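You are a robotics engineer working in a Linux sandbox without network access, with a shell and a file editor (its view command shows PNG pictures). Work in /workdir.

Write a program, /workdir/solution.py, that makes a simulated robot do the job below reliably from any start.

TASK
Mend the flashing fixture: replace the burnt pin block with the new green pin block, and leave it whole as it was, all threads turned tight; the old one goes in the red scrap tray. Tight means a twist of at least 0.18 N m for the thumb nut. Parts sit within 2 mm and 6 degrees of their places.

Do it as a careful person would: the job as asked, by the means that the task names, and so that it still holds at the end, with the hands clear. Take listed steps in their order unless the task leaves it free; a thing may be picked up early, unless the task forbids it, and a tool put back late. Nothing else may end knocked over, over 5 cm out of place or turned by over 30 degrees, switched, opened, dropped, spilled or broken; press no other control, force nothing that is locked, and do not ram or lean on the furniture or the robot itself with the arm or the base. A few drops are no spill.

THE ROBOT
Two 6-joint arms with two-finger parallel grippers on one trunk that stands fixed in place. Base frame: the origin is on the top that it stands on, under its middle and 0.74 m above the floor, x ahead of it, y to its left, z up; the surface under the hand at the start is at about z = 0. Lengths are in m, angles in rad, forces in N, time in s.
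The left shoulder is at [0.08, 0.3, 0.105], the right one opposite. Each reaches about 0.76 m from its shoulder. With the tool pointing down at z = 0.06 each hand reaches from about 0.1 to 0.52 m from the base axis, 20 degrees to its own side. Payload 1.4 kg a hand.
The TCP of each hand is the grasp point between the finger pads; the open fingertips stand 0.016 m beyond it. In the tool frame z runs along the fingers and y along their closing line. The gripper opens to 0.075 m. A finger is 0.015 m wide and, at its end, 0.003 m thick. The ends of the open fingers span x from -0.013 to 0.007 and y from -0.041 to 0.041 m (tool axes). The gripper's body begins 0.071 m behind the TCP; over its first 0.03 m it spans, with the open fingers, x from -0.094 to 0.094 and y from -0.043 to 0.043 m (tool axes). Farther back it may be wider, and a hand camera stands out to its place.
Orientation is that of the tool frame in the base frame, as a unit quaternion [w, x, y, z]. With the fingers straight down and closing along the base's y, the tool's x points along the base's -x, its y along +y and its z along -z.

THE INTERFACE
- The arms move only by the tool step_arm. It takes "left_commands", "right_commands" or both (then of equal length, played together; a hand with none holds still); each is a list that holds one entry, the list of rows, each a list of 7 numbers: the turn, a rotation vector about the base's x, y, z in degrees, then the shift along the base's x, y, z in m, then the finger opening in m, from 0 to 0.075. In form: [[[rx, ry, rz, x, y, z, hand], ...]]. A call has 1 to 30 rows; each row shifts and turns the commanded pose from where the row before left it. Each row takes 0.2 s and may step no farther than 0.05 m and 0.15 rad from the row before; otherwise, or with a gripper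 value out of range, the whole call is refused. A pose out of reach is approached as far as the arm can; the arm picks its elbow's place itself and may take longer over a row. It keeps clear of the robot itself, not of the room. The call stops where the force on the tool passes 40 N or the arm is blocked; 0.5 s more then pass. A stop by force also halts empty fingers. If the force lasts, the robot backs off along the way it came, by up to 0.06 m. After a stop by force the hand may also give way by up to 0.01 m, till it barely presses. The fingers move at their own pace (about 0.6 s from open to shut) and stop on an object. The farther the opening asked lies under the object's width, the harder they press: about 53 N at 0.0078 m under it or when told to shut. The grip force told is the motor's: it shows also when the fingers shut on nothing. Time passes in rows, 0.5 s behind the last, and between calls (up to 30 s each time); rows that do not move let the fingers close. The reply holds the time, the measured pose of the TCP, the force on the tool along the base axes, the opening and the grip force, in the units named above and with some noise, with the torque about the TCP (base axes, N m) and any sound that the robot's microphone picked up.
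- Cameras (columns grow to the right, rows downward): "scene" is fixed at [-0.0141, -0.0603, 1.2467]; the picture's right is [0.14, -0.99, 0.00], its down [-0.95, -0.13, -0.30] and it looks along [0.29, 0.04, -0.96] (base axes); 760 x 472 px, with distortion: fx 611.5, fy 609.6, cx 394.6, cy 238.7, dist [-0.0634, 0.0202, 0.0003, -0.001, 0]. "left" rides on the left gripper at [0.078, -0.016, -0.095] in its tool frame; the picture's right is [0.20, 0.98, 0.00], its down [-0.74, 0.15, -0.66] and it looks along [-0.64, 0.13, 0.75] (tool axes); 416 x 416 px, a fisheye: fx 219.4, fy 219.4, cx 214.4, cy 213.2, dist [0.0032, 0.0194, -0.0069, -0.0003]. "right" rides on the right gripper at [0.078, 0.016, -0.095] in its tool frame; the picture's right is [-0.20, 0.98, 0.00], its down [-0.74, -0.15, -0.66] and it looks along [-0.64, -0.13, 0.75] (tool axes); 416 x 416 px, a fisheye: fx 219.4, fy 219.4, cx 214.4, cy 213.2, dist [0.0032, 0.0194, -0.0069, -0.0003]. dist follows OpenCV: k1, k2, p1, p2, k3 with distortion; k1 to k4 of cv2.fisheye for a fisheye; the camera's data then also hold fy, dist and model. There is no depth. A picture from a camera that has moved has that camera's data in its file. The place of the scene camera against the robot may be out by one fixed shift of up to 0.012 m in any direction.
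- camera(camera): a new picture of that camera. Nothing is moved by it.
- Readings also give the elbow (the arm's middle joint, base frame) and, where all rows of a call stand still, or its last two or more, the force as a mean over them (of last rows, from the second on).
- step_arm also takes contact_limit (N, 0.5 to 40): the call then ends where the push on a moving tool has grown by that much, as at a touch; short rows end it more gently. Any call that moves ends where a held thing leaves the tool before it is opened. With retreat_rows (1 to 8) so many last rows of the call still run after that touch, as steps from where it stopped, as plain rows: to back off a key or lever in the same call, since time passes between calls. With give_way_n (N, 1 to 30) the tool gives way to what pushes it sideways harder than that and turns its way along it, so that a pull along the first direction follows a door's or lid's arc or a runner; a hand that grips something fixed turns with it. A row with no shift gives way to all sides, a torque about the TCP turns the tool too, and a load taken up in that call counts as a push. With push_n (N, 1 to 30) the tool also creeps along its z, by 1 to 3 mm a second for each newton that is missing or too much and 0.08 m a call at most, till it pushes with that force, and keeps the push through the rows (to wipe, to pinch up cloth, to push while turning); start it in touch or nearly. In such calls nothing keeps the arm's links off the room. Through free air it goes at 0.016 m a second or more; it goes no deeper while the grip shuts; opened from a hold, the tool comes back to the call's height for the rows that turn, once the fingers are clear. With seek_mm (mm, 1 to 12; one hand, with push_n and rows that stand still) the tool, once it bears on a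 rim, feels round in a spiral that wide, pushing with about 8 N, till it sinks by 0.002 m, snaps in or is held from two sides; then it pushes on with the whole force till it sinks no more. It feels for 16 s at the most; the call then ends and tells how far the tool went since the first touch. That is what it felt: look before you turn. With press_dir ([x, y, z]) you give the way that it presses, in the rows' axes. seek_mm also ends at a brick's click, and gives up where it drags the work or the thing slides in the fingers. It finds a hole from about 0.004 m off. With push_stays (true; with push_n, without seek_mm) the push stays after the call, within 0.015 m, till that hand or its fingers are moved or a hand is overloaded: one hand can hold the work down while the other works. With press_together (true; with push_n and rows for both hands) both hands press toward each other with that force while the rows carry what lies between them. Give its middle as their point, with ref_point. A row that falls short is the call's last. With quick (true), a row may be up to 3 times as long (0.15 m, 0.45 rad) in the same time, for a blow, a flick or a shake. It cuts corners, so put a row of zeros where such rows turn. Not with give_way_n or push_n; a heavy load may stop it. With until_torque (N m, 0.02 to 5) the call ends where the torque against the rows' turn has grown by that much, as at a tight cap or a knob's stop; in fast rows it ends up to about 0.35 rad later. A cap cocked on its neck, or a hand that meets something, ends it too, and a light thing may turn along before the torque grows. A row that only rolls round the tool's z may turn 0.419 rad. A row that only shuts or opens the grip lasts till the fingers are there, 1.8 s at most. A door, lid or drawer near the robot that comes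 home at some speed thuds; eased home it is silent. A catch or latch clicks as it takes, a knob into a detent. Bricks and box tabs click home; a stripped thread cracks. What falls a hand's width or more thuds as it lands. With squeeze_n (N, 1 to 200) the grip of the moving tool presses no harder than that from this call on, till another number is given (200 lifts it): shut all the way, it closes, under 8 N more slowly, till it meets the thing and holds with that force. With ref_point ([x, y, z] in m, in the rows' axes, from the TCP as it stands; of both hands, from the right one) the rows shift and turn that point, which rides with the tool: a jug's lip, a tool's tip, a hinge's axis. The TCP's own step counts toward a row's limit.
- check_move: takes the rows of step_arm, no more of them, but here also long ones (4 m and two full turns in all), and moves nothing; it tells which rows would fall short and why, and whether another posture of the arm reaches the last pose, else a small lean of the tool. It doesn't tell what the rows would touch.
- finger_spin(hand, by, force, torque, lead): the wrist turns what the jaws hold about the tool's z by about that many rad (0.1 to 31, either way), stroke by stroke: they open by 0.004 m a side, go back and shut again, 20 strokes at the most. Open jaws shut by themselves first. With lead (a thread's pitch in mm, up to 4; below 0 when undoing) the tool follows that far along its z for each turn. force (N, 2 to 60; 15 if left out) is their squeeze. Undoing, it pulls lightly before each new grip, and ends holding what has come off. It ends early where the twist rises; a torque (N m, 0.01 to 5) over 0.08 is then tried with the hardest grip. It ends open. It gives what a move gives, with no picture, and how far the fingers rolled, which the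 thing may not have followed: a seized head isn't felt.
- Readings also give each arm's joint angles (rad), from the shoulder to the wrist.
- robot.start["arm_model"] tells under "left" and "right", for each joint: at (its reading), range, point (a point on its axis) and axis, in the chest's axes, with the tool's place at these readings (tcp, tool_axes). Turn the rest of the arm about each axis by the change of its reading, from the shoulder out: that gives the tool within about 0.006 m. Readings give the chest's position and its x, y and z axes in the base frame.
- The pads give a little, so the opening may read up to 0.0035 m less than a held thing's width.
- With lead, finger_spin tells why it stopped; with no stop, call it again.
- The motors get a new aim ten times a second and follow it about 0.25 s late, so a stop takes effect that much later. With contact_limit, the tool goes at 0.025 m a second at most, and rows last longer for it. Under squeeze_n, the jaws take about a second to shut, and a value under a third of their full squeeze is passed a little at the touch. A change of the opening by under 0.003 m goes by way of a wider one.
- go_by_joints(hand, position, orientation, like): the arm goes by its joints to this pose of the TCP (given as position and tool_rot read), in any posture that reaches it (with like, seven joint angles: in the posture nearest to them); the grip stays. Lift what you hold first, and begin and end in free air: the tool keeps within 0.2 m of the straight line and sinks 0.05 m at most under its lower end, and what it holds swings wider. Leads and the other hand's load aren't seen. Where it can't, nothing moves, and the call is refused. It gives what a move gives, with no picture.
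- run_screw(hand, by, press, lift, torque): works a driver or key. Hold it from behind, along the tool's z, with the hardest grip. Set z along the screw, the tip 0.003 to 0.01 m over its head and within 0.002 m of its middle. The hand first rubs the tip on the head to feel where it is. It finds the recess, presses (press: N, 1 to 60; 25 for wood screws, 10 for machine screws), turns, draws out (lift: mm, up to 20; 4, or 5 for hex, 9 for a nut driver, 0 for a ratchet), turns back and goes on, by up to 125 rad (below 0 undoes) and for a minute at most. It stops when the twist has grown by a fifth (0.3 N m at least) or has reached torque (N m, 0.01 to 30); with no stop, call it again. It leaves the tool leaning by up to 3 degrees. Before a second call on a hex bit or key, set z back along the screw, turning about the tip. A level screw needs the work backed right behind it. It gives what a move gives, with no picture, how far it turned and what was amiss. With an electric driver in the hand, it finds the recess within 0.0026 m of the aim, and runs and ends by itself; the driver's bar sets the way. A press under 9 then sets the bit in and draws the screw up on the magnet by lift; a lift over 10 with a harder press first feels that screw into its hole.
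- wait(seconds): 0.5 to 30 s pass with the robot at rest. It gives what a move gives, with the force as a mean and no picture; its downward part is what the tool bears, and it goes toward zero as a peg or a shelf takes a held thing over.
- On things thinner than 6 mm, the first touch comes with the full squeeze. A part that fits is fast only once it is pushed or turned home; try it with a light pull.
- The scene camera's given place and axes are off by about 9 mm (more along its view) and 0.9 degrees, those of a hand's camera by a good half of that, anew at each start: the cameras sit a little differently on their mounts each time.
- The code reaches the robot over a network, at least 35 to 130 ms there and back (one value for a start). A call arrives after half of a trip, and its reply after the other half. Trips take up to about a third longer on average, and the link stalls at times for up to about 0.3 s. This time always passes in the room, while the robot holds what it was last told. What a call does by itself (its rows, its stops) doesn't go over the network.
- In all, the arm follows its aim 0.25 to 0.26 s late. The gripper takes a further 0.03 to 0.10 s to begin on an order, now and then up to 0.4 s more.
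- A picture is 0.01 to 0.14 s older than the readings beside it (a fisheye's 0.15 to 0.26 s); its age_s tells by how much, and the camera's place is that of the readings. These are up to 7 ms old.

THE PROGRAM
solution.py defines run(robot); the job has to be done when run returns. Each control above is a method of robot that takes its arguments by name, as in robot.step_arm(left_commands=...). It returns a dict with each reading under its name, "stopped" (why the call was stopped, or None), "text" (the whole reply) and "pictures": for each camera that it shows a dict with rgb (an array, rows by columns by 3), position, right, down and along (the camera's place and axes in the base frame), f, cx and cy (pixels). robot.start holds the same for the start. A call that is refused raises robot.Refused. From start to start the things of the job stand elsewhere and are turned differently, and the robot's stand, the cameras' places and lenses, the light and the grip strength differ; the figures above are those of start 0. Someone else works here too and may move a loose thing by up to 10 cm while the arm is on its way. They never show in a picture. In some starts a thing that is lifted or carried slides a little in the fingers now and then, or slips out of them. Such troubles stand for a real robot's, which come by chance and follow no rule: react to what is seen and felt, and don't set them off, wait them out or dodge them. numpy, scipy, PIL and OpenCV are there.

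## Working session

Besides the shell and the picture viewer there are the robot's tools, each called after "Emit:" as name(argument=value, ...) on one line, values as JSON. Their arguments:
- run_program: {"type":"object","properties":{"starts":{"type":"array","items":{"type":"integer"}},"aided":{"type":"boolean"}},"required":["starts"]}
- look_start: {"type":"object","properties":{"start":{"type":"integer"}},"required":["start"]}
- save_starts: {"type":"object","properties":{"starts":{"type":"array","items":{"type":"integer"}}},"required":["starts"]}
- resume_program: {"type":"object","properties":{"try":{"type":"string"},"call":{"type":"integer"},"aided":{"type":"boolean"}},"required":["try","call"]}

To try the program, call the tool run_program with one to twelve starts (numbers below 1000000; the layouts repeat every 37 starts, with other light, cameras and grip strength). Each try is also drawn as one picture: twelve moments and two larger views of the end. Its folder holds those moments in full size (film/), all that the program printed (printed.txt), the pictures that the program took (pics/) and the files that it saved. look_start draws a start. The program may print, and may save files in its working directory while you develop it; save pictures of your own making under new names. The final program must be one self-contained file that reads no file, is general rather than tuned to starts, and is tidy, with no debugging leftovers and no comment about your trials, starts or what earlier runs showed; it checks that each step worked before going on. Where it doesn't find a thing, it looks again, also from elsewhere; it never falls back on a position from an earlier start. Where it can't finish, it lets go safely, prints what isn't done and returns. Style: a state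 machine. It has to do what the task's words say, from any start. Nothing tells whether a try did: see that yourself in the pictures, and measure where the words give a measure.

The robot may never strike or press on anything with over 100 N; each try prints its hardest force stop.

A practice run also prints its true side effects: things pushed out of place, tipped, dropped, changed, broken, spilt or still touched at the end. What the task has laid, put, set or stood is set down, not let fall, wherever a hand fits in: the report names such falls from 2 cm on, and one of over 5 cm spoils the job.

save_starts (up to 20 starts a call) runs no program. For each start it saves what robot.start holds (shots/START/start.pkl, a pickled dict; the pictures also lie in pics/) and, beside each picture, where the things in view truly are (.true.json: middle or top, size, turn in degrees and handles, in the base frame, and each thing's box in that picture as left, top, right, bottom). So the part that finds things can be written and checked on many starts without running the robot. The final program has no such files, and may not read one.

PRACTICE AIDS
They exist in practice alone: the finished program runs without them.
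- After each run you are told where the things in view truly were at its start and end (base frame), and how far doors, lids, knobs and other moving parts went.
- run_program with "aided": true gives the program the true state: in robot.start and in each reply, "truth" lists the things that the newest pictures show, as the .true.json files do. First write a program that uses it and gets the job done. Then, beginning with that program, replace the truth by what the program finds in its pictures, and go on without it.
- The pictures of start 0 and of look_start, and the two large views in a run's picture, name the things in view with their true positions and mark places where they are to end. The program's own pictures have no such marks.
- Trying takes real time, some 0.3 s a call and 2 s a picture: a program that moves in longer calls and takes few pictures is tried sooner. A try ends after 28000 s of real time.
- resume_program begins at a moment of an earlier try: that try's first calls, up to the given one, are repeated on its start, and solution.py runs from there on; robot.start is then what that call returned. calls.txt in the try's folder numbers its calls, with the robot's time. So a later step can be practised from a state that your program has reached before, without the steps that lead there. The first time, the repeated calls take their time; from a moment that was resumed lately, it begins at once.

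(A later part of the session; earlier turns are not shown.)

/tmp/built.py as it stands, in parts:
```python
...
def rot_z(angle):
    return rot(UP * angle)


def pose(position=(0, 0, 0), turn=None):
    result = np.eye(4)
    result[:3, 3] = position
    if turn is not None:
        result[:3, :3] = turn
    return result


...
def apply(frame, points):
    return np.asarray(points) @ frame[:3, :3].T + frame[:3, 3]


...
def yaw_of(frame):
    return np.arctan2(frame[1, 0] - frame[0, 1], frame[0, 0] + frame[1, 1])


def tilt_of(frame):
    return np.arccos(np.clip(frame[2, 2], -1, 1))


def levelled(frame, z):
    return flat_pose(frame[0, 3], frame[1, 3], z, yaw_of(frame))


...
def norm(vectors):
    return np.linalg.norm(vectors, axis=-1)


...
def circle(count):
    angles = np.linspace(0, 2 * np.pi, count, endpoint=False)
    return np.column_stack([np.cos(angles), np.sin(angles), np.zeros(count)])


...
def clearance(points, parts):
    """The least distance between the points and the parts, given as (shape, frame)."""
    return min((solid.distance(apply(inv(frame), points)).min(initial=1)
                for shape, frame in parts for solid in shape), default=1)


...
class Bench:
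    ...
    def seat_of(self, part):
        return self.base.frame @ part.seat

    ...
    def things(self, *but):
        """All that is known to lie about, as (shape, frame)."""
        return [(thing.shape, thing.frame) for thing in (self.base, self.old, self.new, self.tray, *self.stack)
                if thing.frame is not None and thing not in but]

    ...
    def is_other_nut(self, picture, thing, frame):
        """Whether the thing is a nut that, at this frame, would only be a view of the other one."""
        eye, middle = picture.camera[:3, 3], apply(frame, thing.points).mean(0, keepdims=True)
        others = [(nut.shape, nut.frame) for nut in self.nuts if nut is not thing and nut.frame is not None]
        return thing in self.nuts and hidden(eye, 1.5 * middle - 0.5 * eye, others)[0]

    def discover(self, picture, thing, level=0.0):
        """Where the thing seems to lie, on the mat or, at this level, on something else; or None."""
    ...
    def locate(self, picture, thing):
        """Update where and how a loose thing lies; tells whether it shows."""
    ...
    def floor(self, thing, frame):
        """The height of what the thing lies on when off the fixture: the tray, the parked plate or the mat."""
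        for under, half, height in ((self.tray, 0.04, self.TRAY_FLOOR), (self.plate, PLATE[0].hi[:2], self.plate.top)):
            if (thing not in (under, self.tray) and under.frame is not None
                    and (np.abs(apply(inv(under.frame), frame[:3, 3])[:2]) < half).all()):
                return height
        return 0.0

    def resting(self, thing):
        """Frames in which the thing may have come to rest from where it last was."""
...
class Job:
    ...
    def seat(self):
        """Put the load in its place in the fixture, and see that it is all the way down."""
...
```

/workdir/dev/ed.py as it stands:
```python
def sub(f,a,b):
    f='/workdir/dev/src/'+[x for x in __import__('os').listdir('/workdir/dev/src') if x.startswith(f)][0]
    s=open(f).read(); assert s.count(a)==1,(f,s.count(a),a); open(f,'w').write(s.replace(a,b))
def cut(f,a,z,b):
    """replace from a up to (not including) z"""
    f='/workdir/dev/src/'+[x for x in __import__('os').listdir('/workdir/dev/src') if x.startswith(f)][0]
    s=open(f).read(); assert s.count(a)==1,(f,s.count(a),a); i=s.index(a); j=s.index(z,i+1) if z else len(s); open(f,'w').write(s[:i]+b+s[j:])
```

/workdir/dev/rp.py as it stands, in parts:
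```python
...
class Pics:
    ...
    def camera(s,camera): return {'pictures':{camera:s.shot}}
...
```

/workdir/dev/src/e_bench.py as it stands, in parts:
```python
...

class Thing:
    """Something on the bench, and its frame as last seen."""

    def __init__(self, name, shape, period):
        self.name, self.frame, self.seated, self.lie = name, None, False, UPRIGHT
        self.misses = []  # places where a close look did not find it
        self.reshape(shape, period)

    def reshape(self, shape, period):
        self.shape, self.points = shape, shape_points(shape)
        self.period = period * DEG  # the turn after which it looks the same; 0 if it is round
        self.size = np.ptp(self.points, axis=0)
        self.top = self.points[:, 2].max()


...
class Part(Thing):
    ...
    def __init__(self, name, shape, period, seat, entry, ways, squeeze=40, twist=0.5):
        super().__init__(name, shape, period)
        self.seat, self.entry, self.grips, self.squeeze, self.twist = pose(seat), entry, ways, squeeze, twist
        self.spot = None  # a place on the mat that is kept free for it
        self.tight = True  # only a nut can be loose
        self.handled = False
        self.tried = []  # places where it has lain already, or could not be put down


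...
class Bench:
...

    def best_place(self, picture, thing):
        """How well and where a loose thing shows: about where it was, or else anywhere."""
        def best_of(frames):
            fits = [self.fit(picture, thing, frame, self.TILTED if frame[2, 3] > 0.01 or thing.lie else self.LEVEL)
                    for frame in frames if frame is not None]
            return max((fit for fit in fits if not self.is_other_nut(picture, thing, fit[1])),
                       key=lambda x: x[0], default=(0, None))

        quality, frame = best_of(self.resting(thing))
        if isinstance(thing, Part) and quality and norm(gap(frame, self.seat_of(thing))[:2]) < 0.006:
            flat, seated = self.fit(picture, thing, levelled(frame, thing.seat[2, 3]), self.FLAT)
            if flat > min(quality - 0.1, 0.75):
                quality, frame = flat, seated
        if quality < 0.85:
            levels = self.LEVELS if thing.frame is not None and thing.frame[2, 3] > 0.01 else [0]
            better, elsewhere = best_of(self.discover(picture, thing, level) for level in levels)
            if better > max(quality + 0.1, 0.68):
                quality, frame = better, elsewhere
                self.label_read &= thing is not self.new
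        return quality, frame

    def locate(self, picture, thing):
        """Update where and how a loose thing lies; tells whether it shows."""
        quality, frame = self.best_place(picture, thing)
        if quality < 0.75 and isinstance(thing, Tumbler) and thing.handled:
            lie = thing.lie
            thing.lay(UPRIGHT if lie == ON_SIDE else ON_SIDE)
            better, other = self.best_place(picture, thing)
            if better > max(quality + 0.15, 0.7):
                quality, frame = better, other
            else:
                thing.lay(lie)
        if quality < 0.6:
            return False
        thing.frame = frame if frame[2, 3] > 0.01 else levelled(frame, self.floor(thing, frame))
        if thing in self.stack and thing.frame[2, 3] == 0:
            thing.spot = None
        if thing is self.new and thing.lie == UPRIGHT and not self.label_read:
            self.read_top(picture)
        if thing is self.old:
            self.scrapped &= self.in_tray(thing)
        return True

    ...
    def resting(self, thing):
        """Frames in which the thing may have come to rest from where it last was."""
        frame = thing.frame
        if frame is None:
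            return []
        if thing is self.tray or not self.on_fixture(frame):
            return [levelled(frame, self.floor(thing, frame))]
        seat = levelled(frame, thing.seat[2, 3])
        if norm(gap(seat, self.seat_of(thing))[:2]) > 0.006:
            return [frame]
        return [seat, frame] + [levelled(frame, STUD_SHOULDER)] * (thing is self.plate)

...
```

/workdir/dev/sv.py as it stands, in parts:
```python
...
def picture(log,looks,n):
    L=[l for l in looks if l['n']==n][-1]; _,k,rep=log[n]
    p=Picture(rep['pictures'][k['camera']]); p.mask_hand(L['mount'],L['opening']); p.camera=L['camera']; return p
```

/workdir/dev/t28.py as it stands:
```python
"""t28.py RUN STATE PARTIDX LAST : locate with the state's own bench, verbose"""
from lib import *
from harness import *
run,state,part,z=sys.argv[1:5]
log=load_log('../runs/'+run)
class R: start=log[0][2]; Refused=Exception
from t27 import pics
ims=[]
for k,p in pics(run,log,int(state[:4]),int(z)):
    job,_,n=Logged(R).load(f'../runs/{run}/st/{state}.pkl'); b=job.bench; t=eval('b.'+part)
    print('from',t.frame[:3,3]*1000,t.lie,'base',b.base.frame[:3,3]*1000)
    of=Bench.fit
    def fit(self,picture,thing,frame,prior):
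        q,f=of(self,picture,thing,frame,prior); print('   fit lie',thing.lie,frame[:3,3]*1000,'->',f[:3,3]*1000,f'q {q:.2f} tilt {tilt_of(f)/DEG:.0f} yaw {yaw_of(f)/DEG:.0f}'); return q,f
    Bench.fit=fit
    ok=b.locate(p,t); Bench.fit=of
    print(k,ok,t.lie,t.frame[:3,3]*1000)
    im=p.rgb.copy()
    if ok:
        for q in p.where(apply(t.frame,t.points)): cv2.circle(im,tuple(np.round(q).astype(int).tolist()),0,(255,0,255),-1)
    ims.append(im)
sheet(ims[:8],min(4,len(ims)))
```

View /workdir/v/a.png

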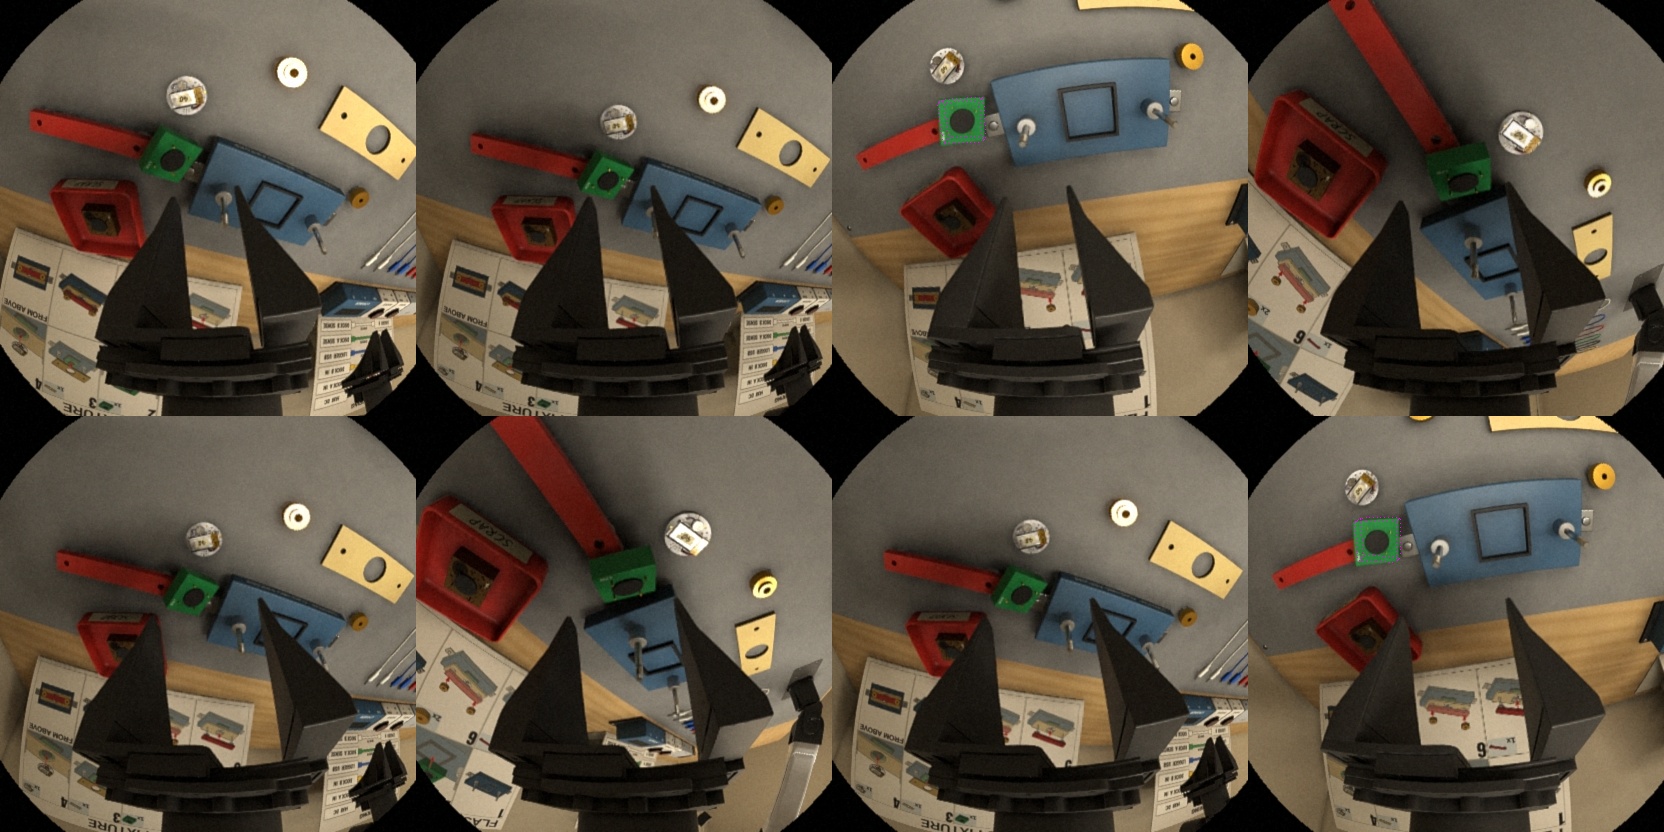

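```bash
cd /workdir/dev; cp -r src src_bak9; python3 - <<'E'
from ed import *
sub('e','''        self.misses = []  # places where a close look did not find it
''','''        self.handled = False
        self.misses = []  # places where a close look did not find it
''')
sub('e','''        self.tight = True  # only a nut can be loose
        self.handled = False
''','''        self.tight = True  # only a nut can be loose
''')
cut('e','    def best_place(self','    def locate(self','''    def leanings(self, picture, thing, frame):
        """Frames that look much like this level one, but with one side of the thing up on another."""
        eye, top, others = picture.camera[:3, 3], apply(frame, UP * thing.top), self.things(thing)
        for way in circle(4):
            span = np.abs(way) @ thing.size
            for angle in np.arctan(np.array([0.011, 0.023]) / span):
                turn = rot_z(yaw_of(frame)) @ rot(np.cross(way, UP) * angle)
                height = thing.top * np.cos(angle) + span / 2 * np.sin(angle)
                leaning = pose(eye + (top - eye) * (height - eye[2]) / (top[2] - eye[2]) - thing.top * turn[:, 2], turn)
                if clearance(apply(leaning, thing.points[thing.points @ way > 0]), others) < 0.004:
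                    yield leaning

    def best_place(self, picture, thing):
        """How well and where a loose thing shows: about where it was, or else anywhere."""
        def best_of(frames):
            fits = [self.fit(picture, thing, frame, self.TILTED if is_propped(frame) or thing.lie else self.LEVEL)
                    for frame in frames if frame is not None]
            return max((fit for fit in fits if not self.is_other_nut(picture, thing, fit[1])),
                       key=lambda x: x[0], default=(0, None))

        quality, frame = best_of(self.resting(thing))
        if isinstance(thing, Part) and quality and norm(gap(frame, self.seat_of(thing))[:2]) < 0.006:
            flat, seated = self.fit(picture, thing, levelled(frame, thing.seat[2, 3]), self.FLAT)
            if flat > min(quality - 0.1, 0.75):
                quality, frame = flat, seated
        if quality < 0.85:
            levels = self.LEVELS if thing.frame is not None and is_propped(thing.frame) else [0]
            better, elsewhere = best_of(self.discover(picture, thing, level) for level in levels)
            if 0 < better < 0.85 and thing.handled and thing.lie == UPRIGHT:
                leaning = best_of(self.leanings(picture, thing, elsewhere))
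                if leaning[0] > max(better + 0.08, 0.8):
                    better, elsewhere = leaning
            if better > max(quality + 0.1, 0.68):
                quality, frame = better, elsewhere
                self.label_read &= thing is not self.new
        return quality, frame

''')
sub('e','''        thing.frame = frame if frame[2, 3] > 0.01 else levelled(frame, self.floor(thing, frame))''','''        thing.frame = frame if is_propped(frame) else levelled(frame, self.floor(thing, frame))''')
sub('e','''            return [levelled(frame, self.floor(thing, frame))]
''','''            return [levelled(frame, self.floor(thing, frame))] + [frame] * int(is_propped(frame) and frame[2, 3] < 0.03)
''')
sub('e','''class Thing:''','''def is_propped(frame):
    """Whether a thing at this frame is up on something, wholly or with one side."""
    return frame[2, 3] > 0.01 or (frame[2, 3] > 0.003 and tilt_of(frame) > 8 * DEG)


class Thing:''')
E
python3 t28.py 044_start118 0210_check 'new' 223 | grep -v "^from" | grep -v "q 0.[0-4]"; grep -n "0\.01\b" src/*.py | grep "\[2, 3\]"
```

```text
   fit lie 0 [ 274.55 -127.2     0.  ] -> [ 273.82 -128.77    0.12] q 0.60 tilt 0 yaw -10
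   fit lie 0 [ 271.27 -127.33    6.  ] -> [ 270.85 -128.88    6.27] q 0.52 tilt 0 yaw -13
   fit lie 0 [ 274.98 -129.23    5.32] -> [ 273.12 -129.81    6.82] q 0.65 tilt 15 yaw -15
   fit lie 0 [ 276.47 -129.68   10.09] -> [ 273.56 -130.38    9.37] q 0.57 tilt 29 yaw -14
   fit lie 0 [ 267.5  -127.88    5.32] -> [ 269.15 -128.21    6.71] q 0.56 tilt 14 yaw -12
   fit lie 0 [ 270.57 -132.29    5.32] -> [ 270.85 -130.81    7.09] q 0.80 tilt 16 yaw -16
   fit lie 0 [ 268.1  -135.49   10.09] -> [ 269.06 -131.63   11.47] q 0.95 tilt 27 yaw -18
211 True 0 [ 269.06 -131.63   11.47]
   fit lie 0 [ 275.07 -127.12    0.  ] -> [ 273.83 -127.93    0.12] q 0.57 tilt 0 yaw -13
   fit lie 0 [ 271.63 -127.44    6.  ] -> [ 270.41 -128.8     5.87] q 0.60 tilt 0 yaw -14
   fit lie 0 [ 274.73 -129.68    5.32] -> [ 273.28 -129.48    5.21] q 0.61 tilt 14 yaw -17
   fit lie 0 [ 267.36 -127.81    5.32] -> [ 268.46 -127.74    5.25] q 0.68 tilt 15 yaw -11
   fit lie 0 [ 270.11 -132.43    5.32] -> [ 271.89 -130.52    6.56] q 0.79 tilt 24 yaw -17
   fit lie 0 [ 267.16 -135.92   10.09] -> [ 268.8  -131.65   11.88] q 0.94 tilt 27 yaw -17
213 True 0 [ 268.8  -131.65   11.88]
   fit lie 0 [ 271.23 -132.2     0.  ] -> [ 271.85 -132.22    0.02] q 0.79 tilt 0 yaw -15
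   fit lie 0 [ 270.25 -130.64    6.  ] -> [ 271.08 -130.72    5.82] q 0.76 tilt 0 yaw -18
   fit lie 0 [ 274.53 -130.95    5.32] -> [ 272.31 -131.41    4.57] q 0.91 tilt 14 yaw -14
   fit lie 0 [ 277.11 -130.23   10.09] -> [ 273.87 -130.3     8.56] q 0.82 tilt 28 yaw -9
   fit lie 0 [ 267.17 -129.03    5.32] -> [ 269.28 -130.39    5.62] q 0.63 tilt 15 yaw -14
   fit lie 0 [ 269.89 -133.67    5.32] -> [ 270.76 -131.6     6.01] q 0.90 tilt 13 yaw -18
   fit lie 0 [ 268.32 -135.38   10.09] -> [ 269.65 -133.94    8.05] q 0.98 tilt 29 yaw -19
215 True 0 [ 269.65 -133.94    8.05]
   fit lie 0 [ 271.04 -122.42    0.  ] -> [ 272.94 -126.25   -0.03] q 0.57 tilt 0 yaw -10
   fit lie 0 [ 269.39 -125.48    6.  ] -> [ 270.18 -129.69    5.77] q 0.55 tilt 0 yaw -11
   fit lie 0 [ 266.47 -127.14   18.  ] -> [ 267.21 -127.02   16.7 ] q 0.62 tilt 1 yaw 78
   fit lie 0 [ 269.79 -123.74    5.32] -> [ 269.65 -127.45    7.16] q 0.56 tilt 15 yaw 72
   fit lie 0 [ 268.08 -129.     10.09] -> [ 268.96 -130.53   11.11] q 0.97 tilt 26 yaw 73
218 True 0 [ 268.96 -130.53   11.11]
   fit lie 0 [ 275.3  -126.96    0.  ] -> [ 273.93 -127.69   -0.  ] q 0.62 tilt 0 yaw -14
   fit lie 0 [ 274.79 -127.28    6.  ] -> [ 270.69 -128.86    5.97] q 0.65 tilt 0 yaw -14
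   fit lie 0 [ 275.07 -129.73    5.32] -> [ 273.82 -129.26    4.78] q 0.62 tilt 14 yaw -17
   fit lie 0 [ 276.24 -130.78   10.09] -> [ 276.24 -129.05    9.25] q 0.50 tilt 29 yaw -16
   fit lie 0 [ 267.7  -127.85    5.32] -> [ 268.78 -127.94    4.82] q 0.61 tilt 15 yaw -10
   fit lie 0 [ 270.45 -132.47    5.32] -> [ 271.45 -130.53    6.53] q 0.75 tilt 15 yaw -16
   fit lie 0 [ 267.48 -135.98   10.09] -> [ 269.11 -131.63   12.  ] q 0.96 tilt 27 yaw -18
220 True 0 [ 269.11 -131.63   12.  ]
   fit lie 0 [ 266.52 -128.33   18.  ] -> [ 266.96 -126.87   17.62] q 0.57 tilt 1 yaw -11
   fit lie 0 [ 271.72 -112.68   10.09] -> [ 269.56 -118.54    8.43] q 0.53 tilt 31 yaw -12
   fit lie 0 [ 270.84 -120.95    5.32] -> [ 272.19 -124.21    5.21] q 0.51 tilt 13 yaw -13
   fit lie 0 [ 269.02 -126.83   10.09] -> [ 269.34 -130.47   11.24] q 0.96 tilt 26 yaw -18
223 True 0 [ 269.34 -130.47   11.24]
src/e_bench.py:8:    return frame[2, 3] > 0.01 or (frame[2, 3] > 0.003 and tilt_of(frame) > 8 * DEG)
src/g_job.py:182:        if not arm.lower(raised(tool, -0.01), tool[2, 3] + 0.004):
```

```bash
cd /workdir; cat dev/wrapper.py; cp dev/wrapper.py solution.py; cat > dev/cfg.json <<'E'
{"resume":"/workdir/runs/044_start118/st/0210_check.pkl","exec":"job.bench.tray.handled=False","stop":"job.bench.new.seated or sum(job.troubles.values())>=16 or max(job.visits.values())>=12"}
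E
```

```text
import sys; sys.path.insert(0,'/workdir/dev')
import devrun
def run(robot):
    devrun.go(robot)
```

Emit:
resume_program(try="044_start118", call=210, aided=true)

```text
start 118: the program ran to its end; ended at 540 s after 61 calls; force stops 0; side effects: none; picture: runs/045_start118/film.png
truly, at the start (base frame, m): green pin block middle [0.215, -0.194, 0.009], turned -18.0 degrees; nest plate middle [0.3, -0.01, 0.037], turned -90.0 degrees; reference board middle [0.3, -0.01, 0.041], turned -90.0 degrees; red bridge middle [0.3, -0.01, 0.05], turned -90.0 degrees; thumb nut middle [0.3, 0.046, 0.066], turned -90.0 degrees; thumb nut middle [0.3, -0.066, 0.066], turned -90.0 degrees; burnt pin block middle [0.3, -0.01, 0.027], turned -90.0 degrees; red scrap tray top [0.398, -0.191, 0.004], turned -74.0 degrees; white plug middle [0.351, 0.291, 0.005], turned -90.0 degrees; white plug middle [0.351, 0.245, 0.005], turned -90.0 degrees; blue plug middle [0.348, 0.345, 0.005], turned -90.0 degrees; red scrap tray middle [0.398, -0.191, 0.014], turned -74.0 degrees; docked watch head middle [0.469, 0.42, 0.051], turned -20.0 degrees; blue plug middle [0.347, 0.391, 0.005], turned -90.0 degrees; red plug middle [0.348, 0.445, 0.005], turned -90.0 degrees; white lead middle [0.229, 0.268, 0.002]
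truly, at the end (base frame, m): green pin block middle [0.3, -0.01, 0.027], turned -90.0 degrees; nest plate middle [0.181, 0.068, 0.003], turned -89.0 degrees; reference board middle [0.228, -0.129, 0.004], turned -60.0 degrees; red bridge middle [0.284, -0.213, 0.01], turned -90.0 degrees; thumb nut middle [0.252, 0.097, 0.007], turned -76.0 degrees; thumb nut middle [0.173, -0.055, 0.007], turned -172.0 degrees; burnt pin block middle [0.4, -0.191, 0.013], turned -164.0 degrees; red scrap tray top [0.398, -0.191, 0.004], turned -74.0 degrees; white plug middle [0.351, 0.291, 0.005], turned -90.0 degrees; blue plug middle [0.348, 0.345, 0.005], turned -90.0 degrees; docked watch head middle [0.469, 0.42, 0.051], turned -20.0 degrees; white plug middle [0.351, 0.245, 0.005], turned -90.0 degrees; blue plug middle [0.347, 0.391, 0.005], turned -90.0 degrees; red plug middle [0.348, 0.445, 0.005], turned -90.0 degrees; red scrap tray middle [0.398, -0.191, 0.014], turned -74.0 degrees; white lead middle [0.229, 0.268, 0.002]
seat, green pin block: it stays 0.0034 m from its place
```

```bash
cd /workdir; cut -c1-170 runs/045_start118/trace.txt
```

```text
[210] check r green pin block 442s/3s [282.0, -125.0, 20.0] y-16.0 t27
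[212] pick r green pin block 460s/22s [282.0, -125.0, 20.0] y-16.0 t27
[222] grasp r green pin block 464s/7s [283.0, -123.0, 29.0] y-16.0 t27
    [237] lower True z-expected -1.5 xy [ 0.38 -0.28]
    [241] lower True z-expected 1.2 xy [ 0.81 -0.08]
    [245] lower True z-expected 1.3 xy [ 0.23 -0.03]
seat, green pin block: it stays 0.0034 m from its place
[225] seat r green pin block 504s/66s [300.0, -10.0, 29.0] y-90.0 t4
[246] recover r green pin block 506s/2s [301.0, -7.0, 49.0] y-90.0 t4
    [264] lower True z-expected -1.7 xy [ 0.42 -0.11]
[247] seat r green pin block 533s/43s [300.0, -10.0, 27.0] y-90.0 t0
    [271] seat off [ 0.85 -0.4 ] 0.4 q0.96 [0.6 0.8] 0.3 q0.90 True
[267] verify r green pin block 540s/10s [300.0, -10.0, 27.0] y-90.0 t0
```

```bash
cd /workdir; echo '{"stop":"sum(job.troubles.values())>=9 or max(job.visits.values())>=12"}' > dev/cfg.json
```

```text
(no output)
```

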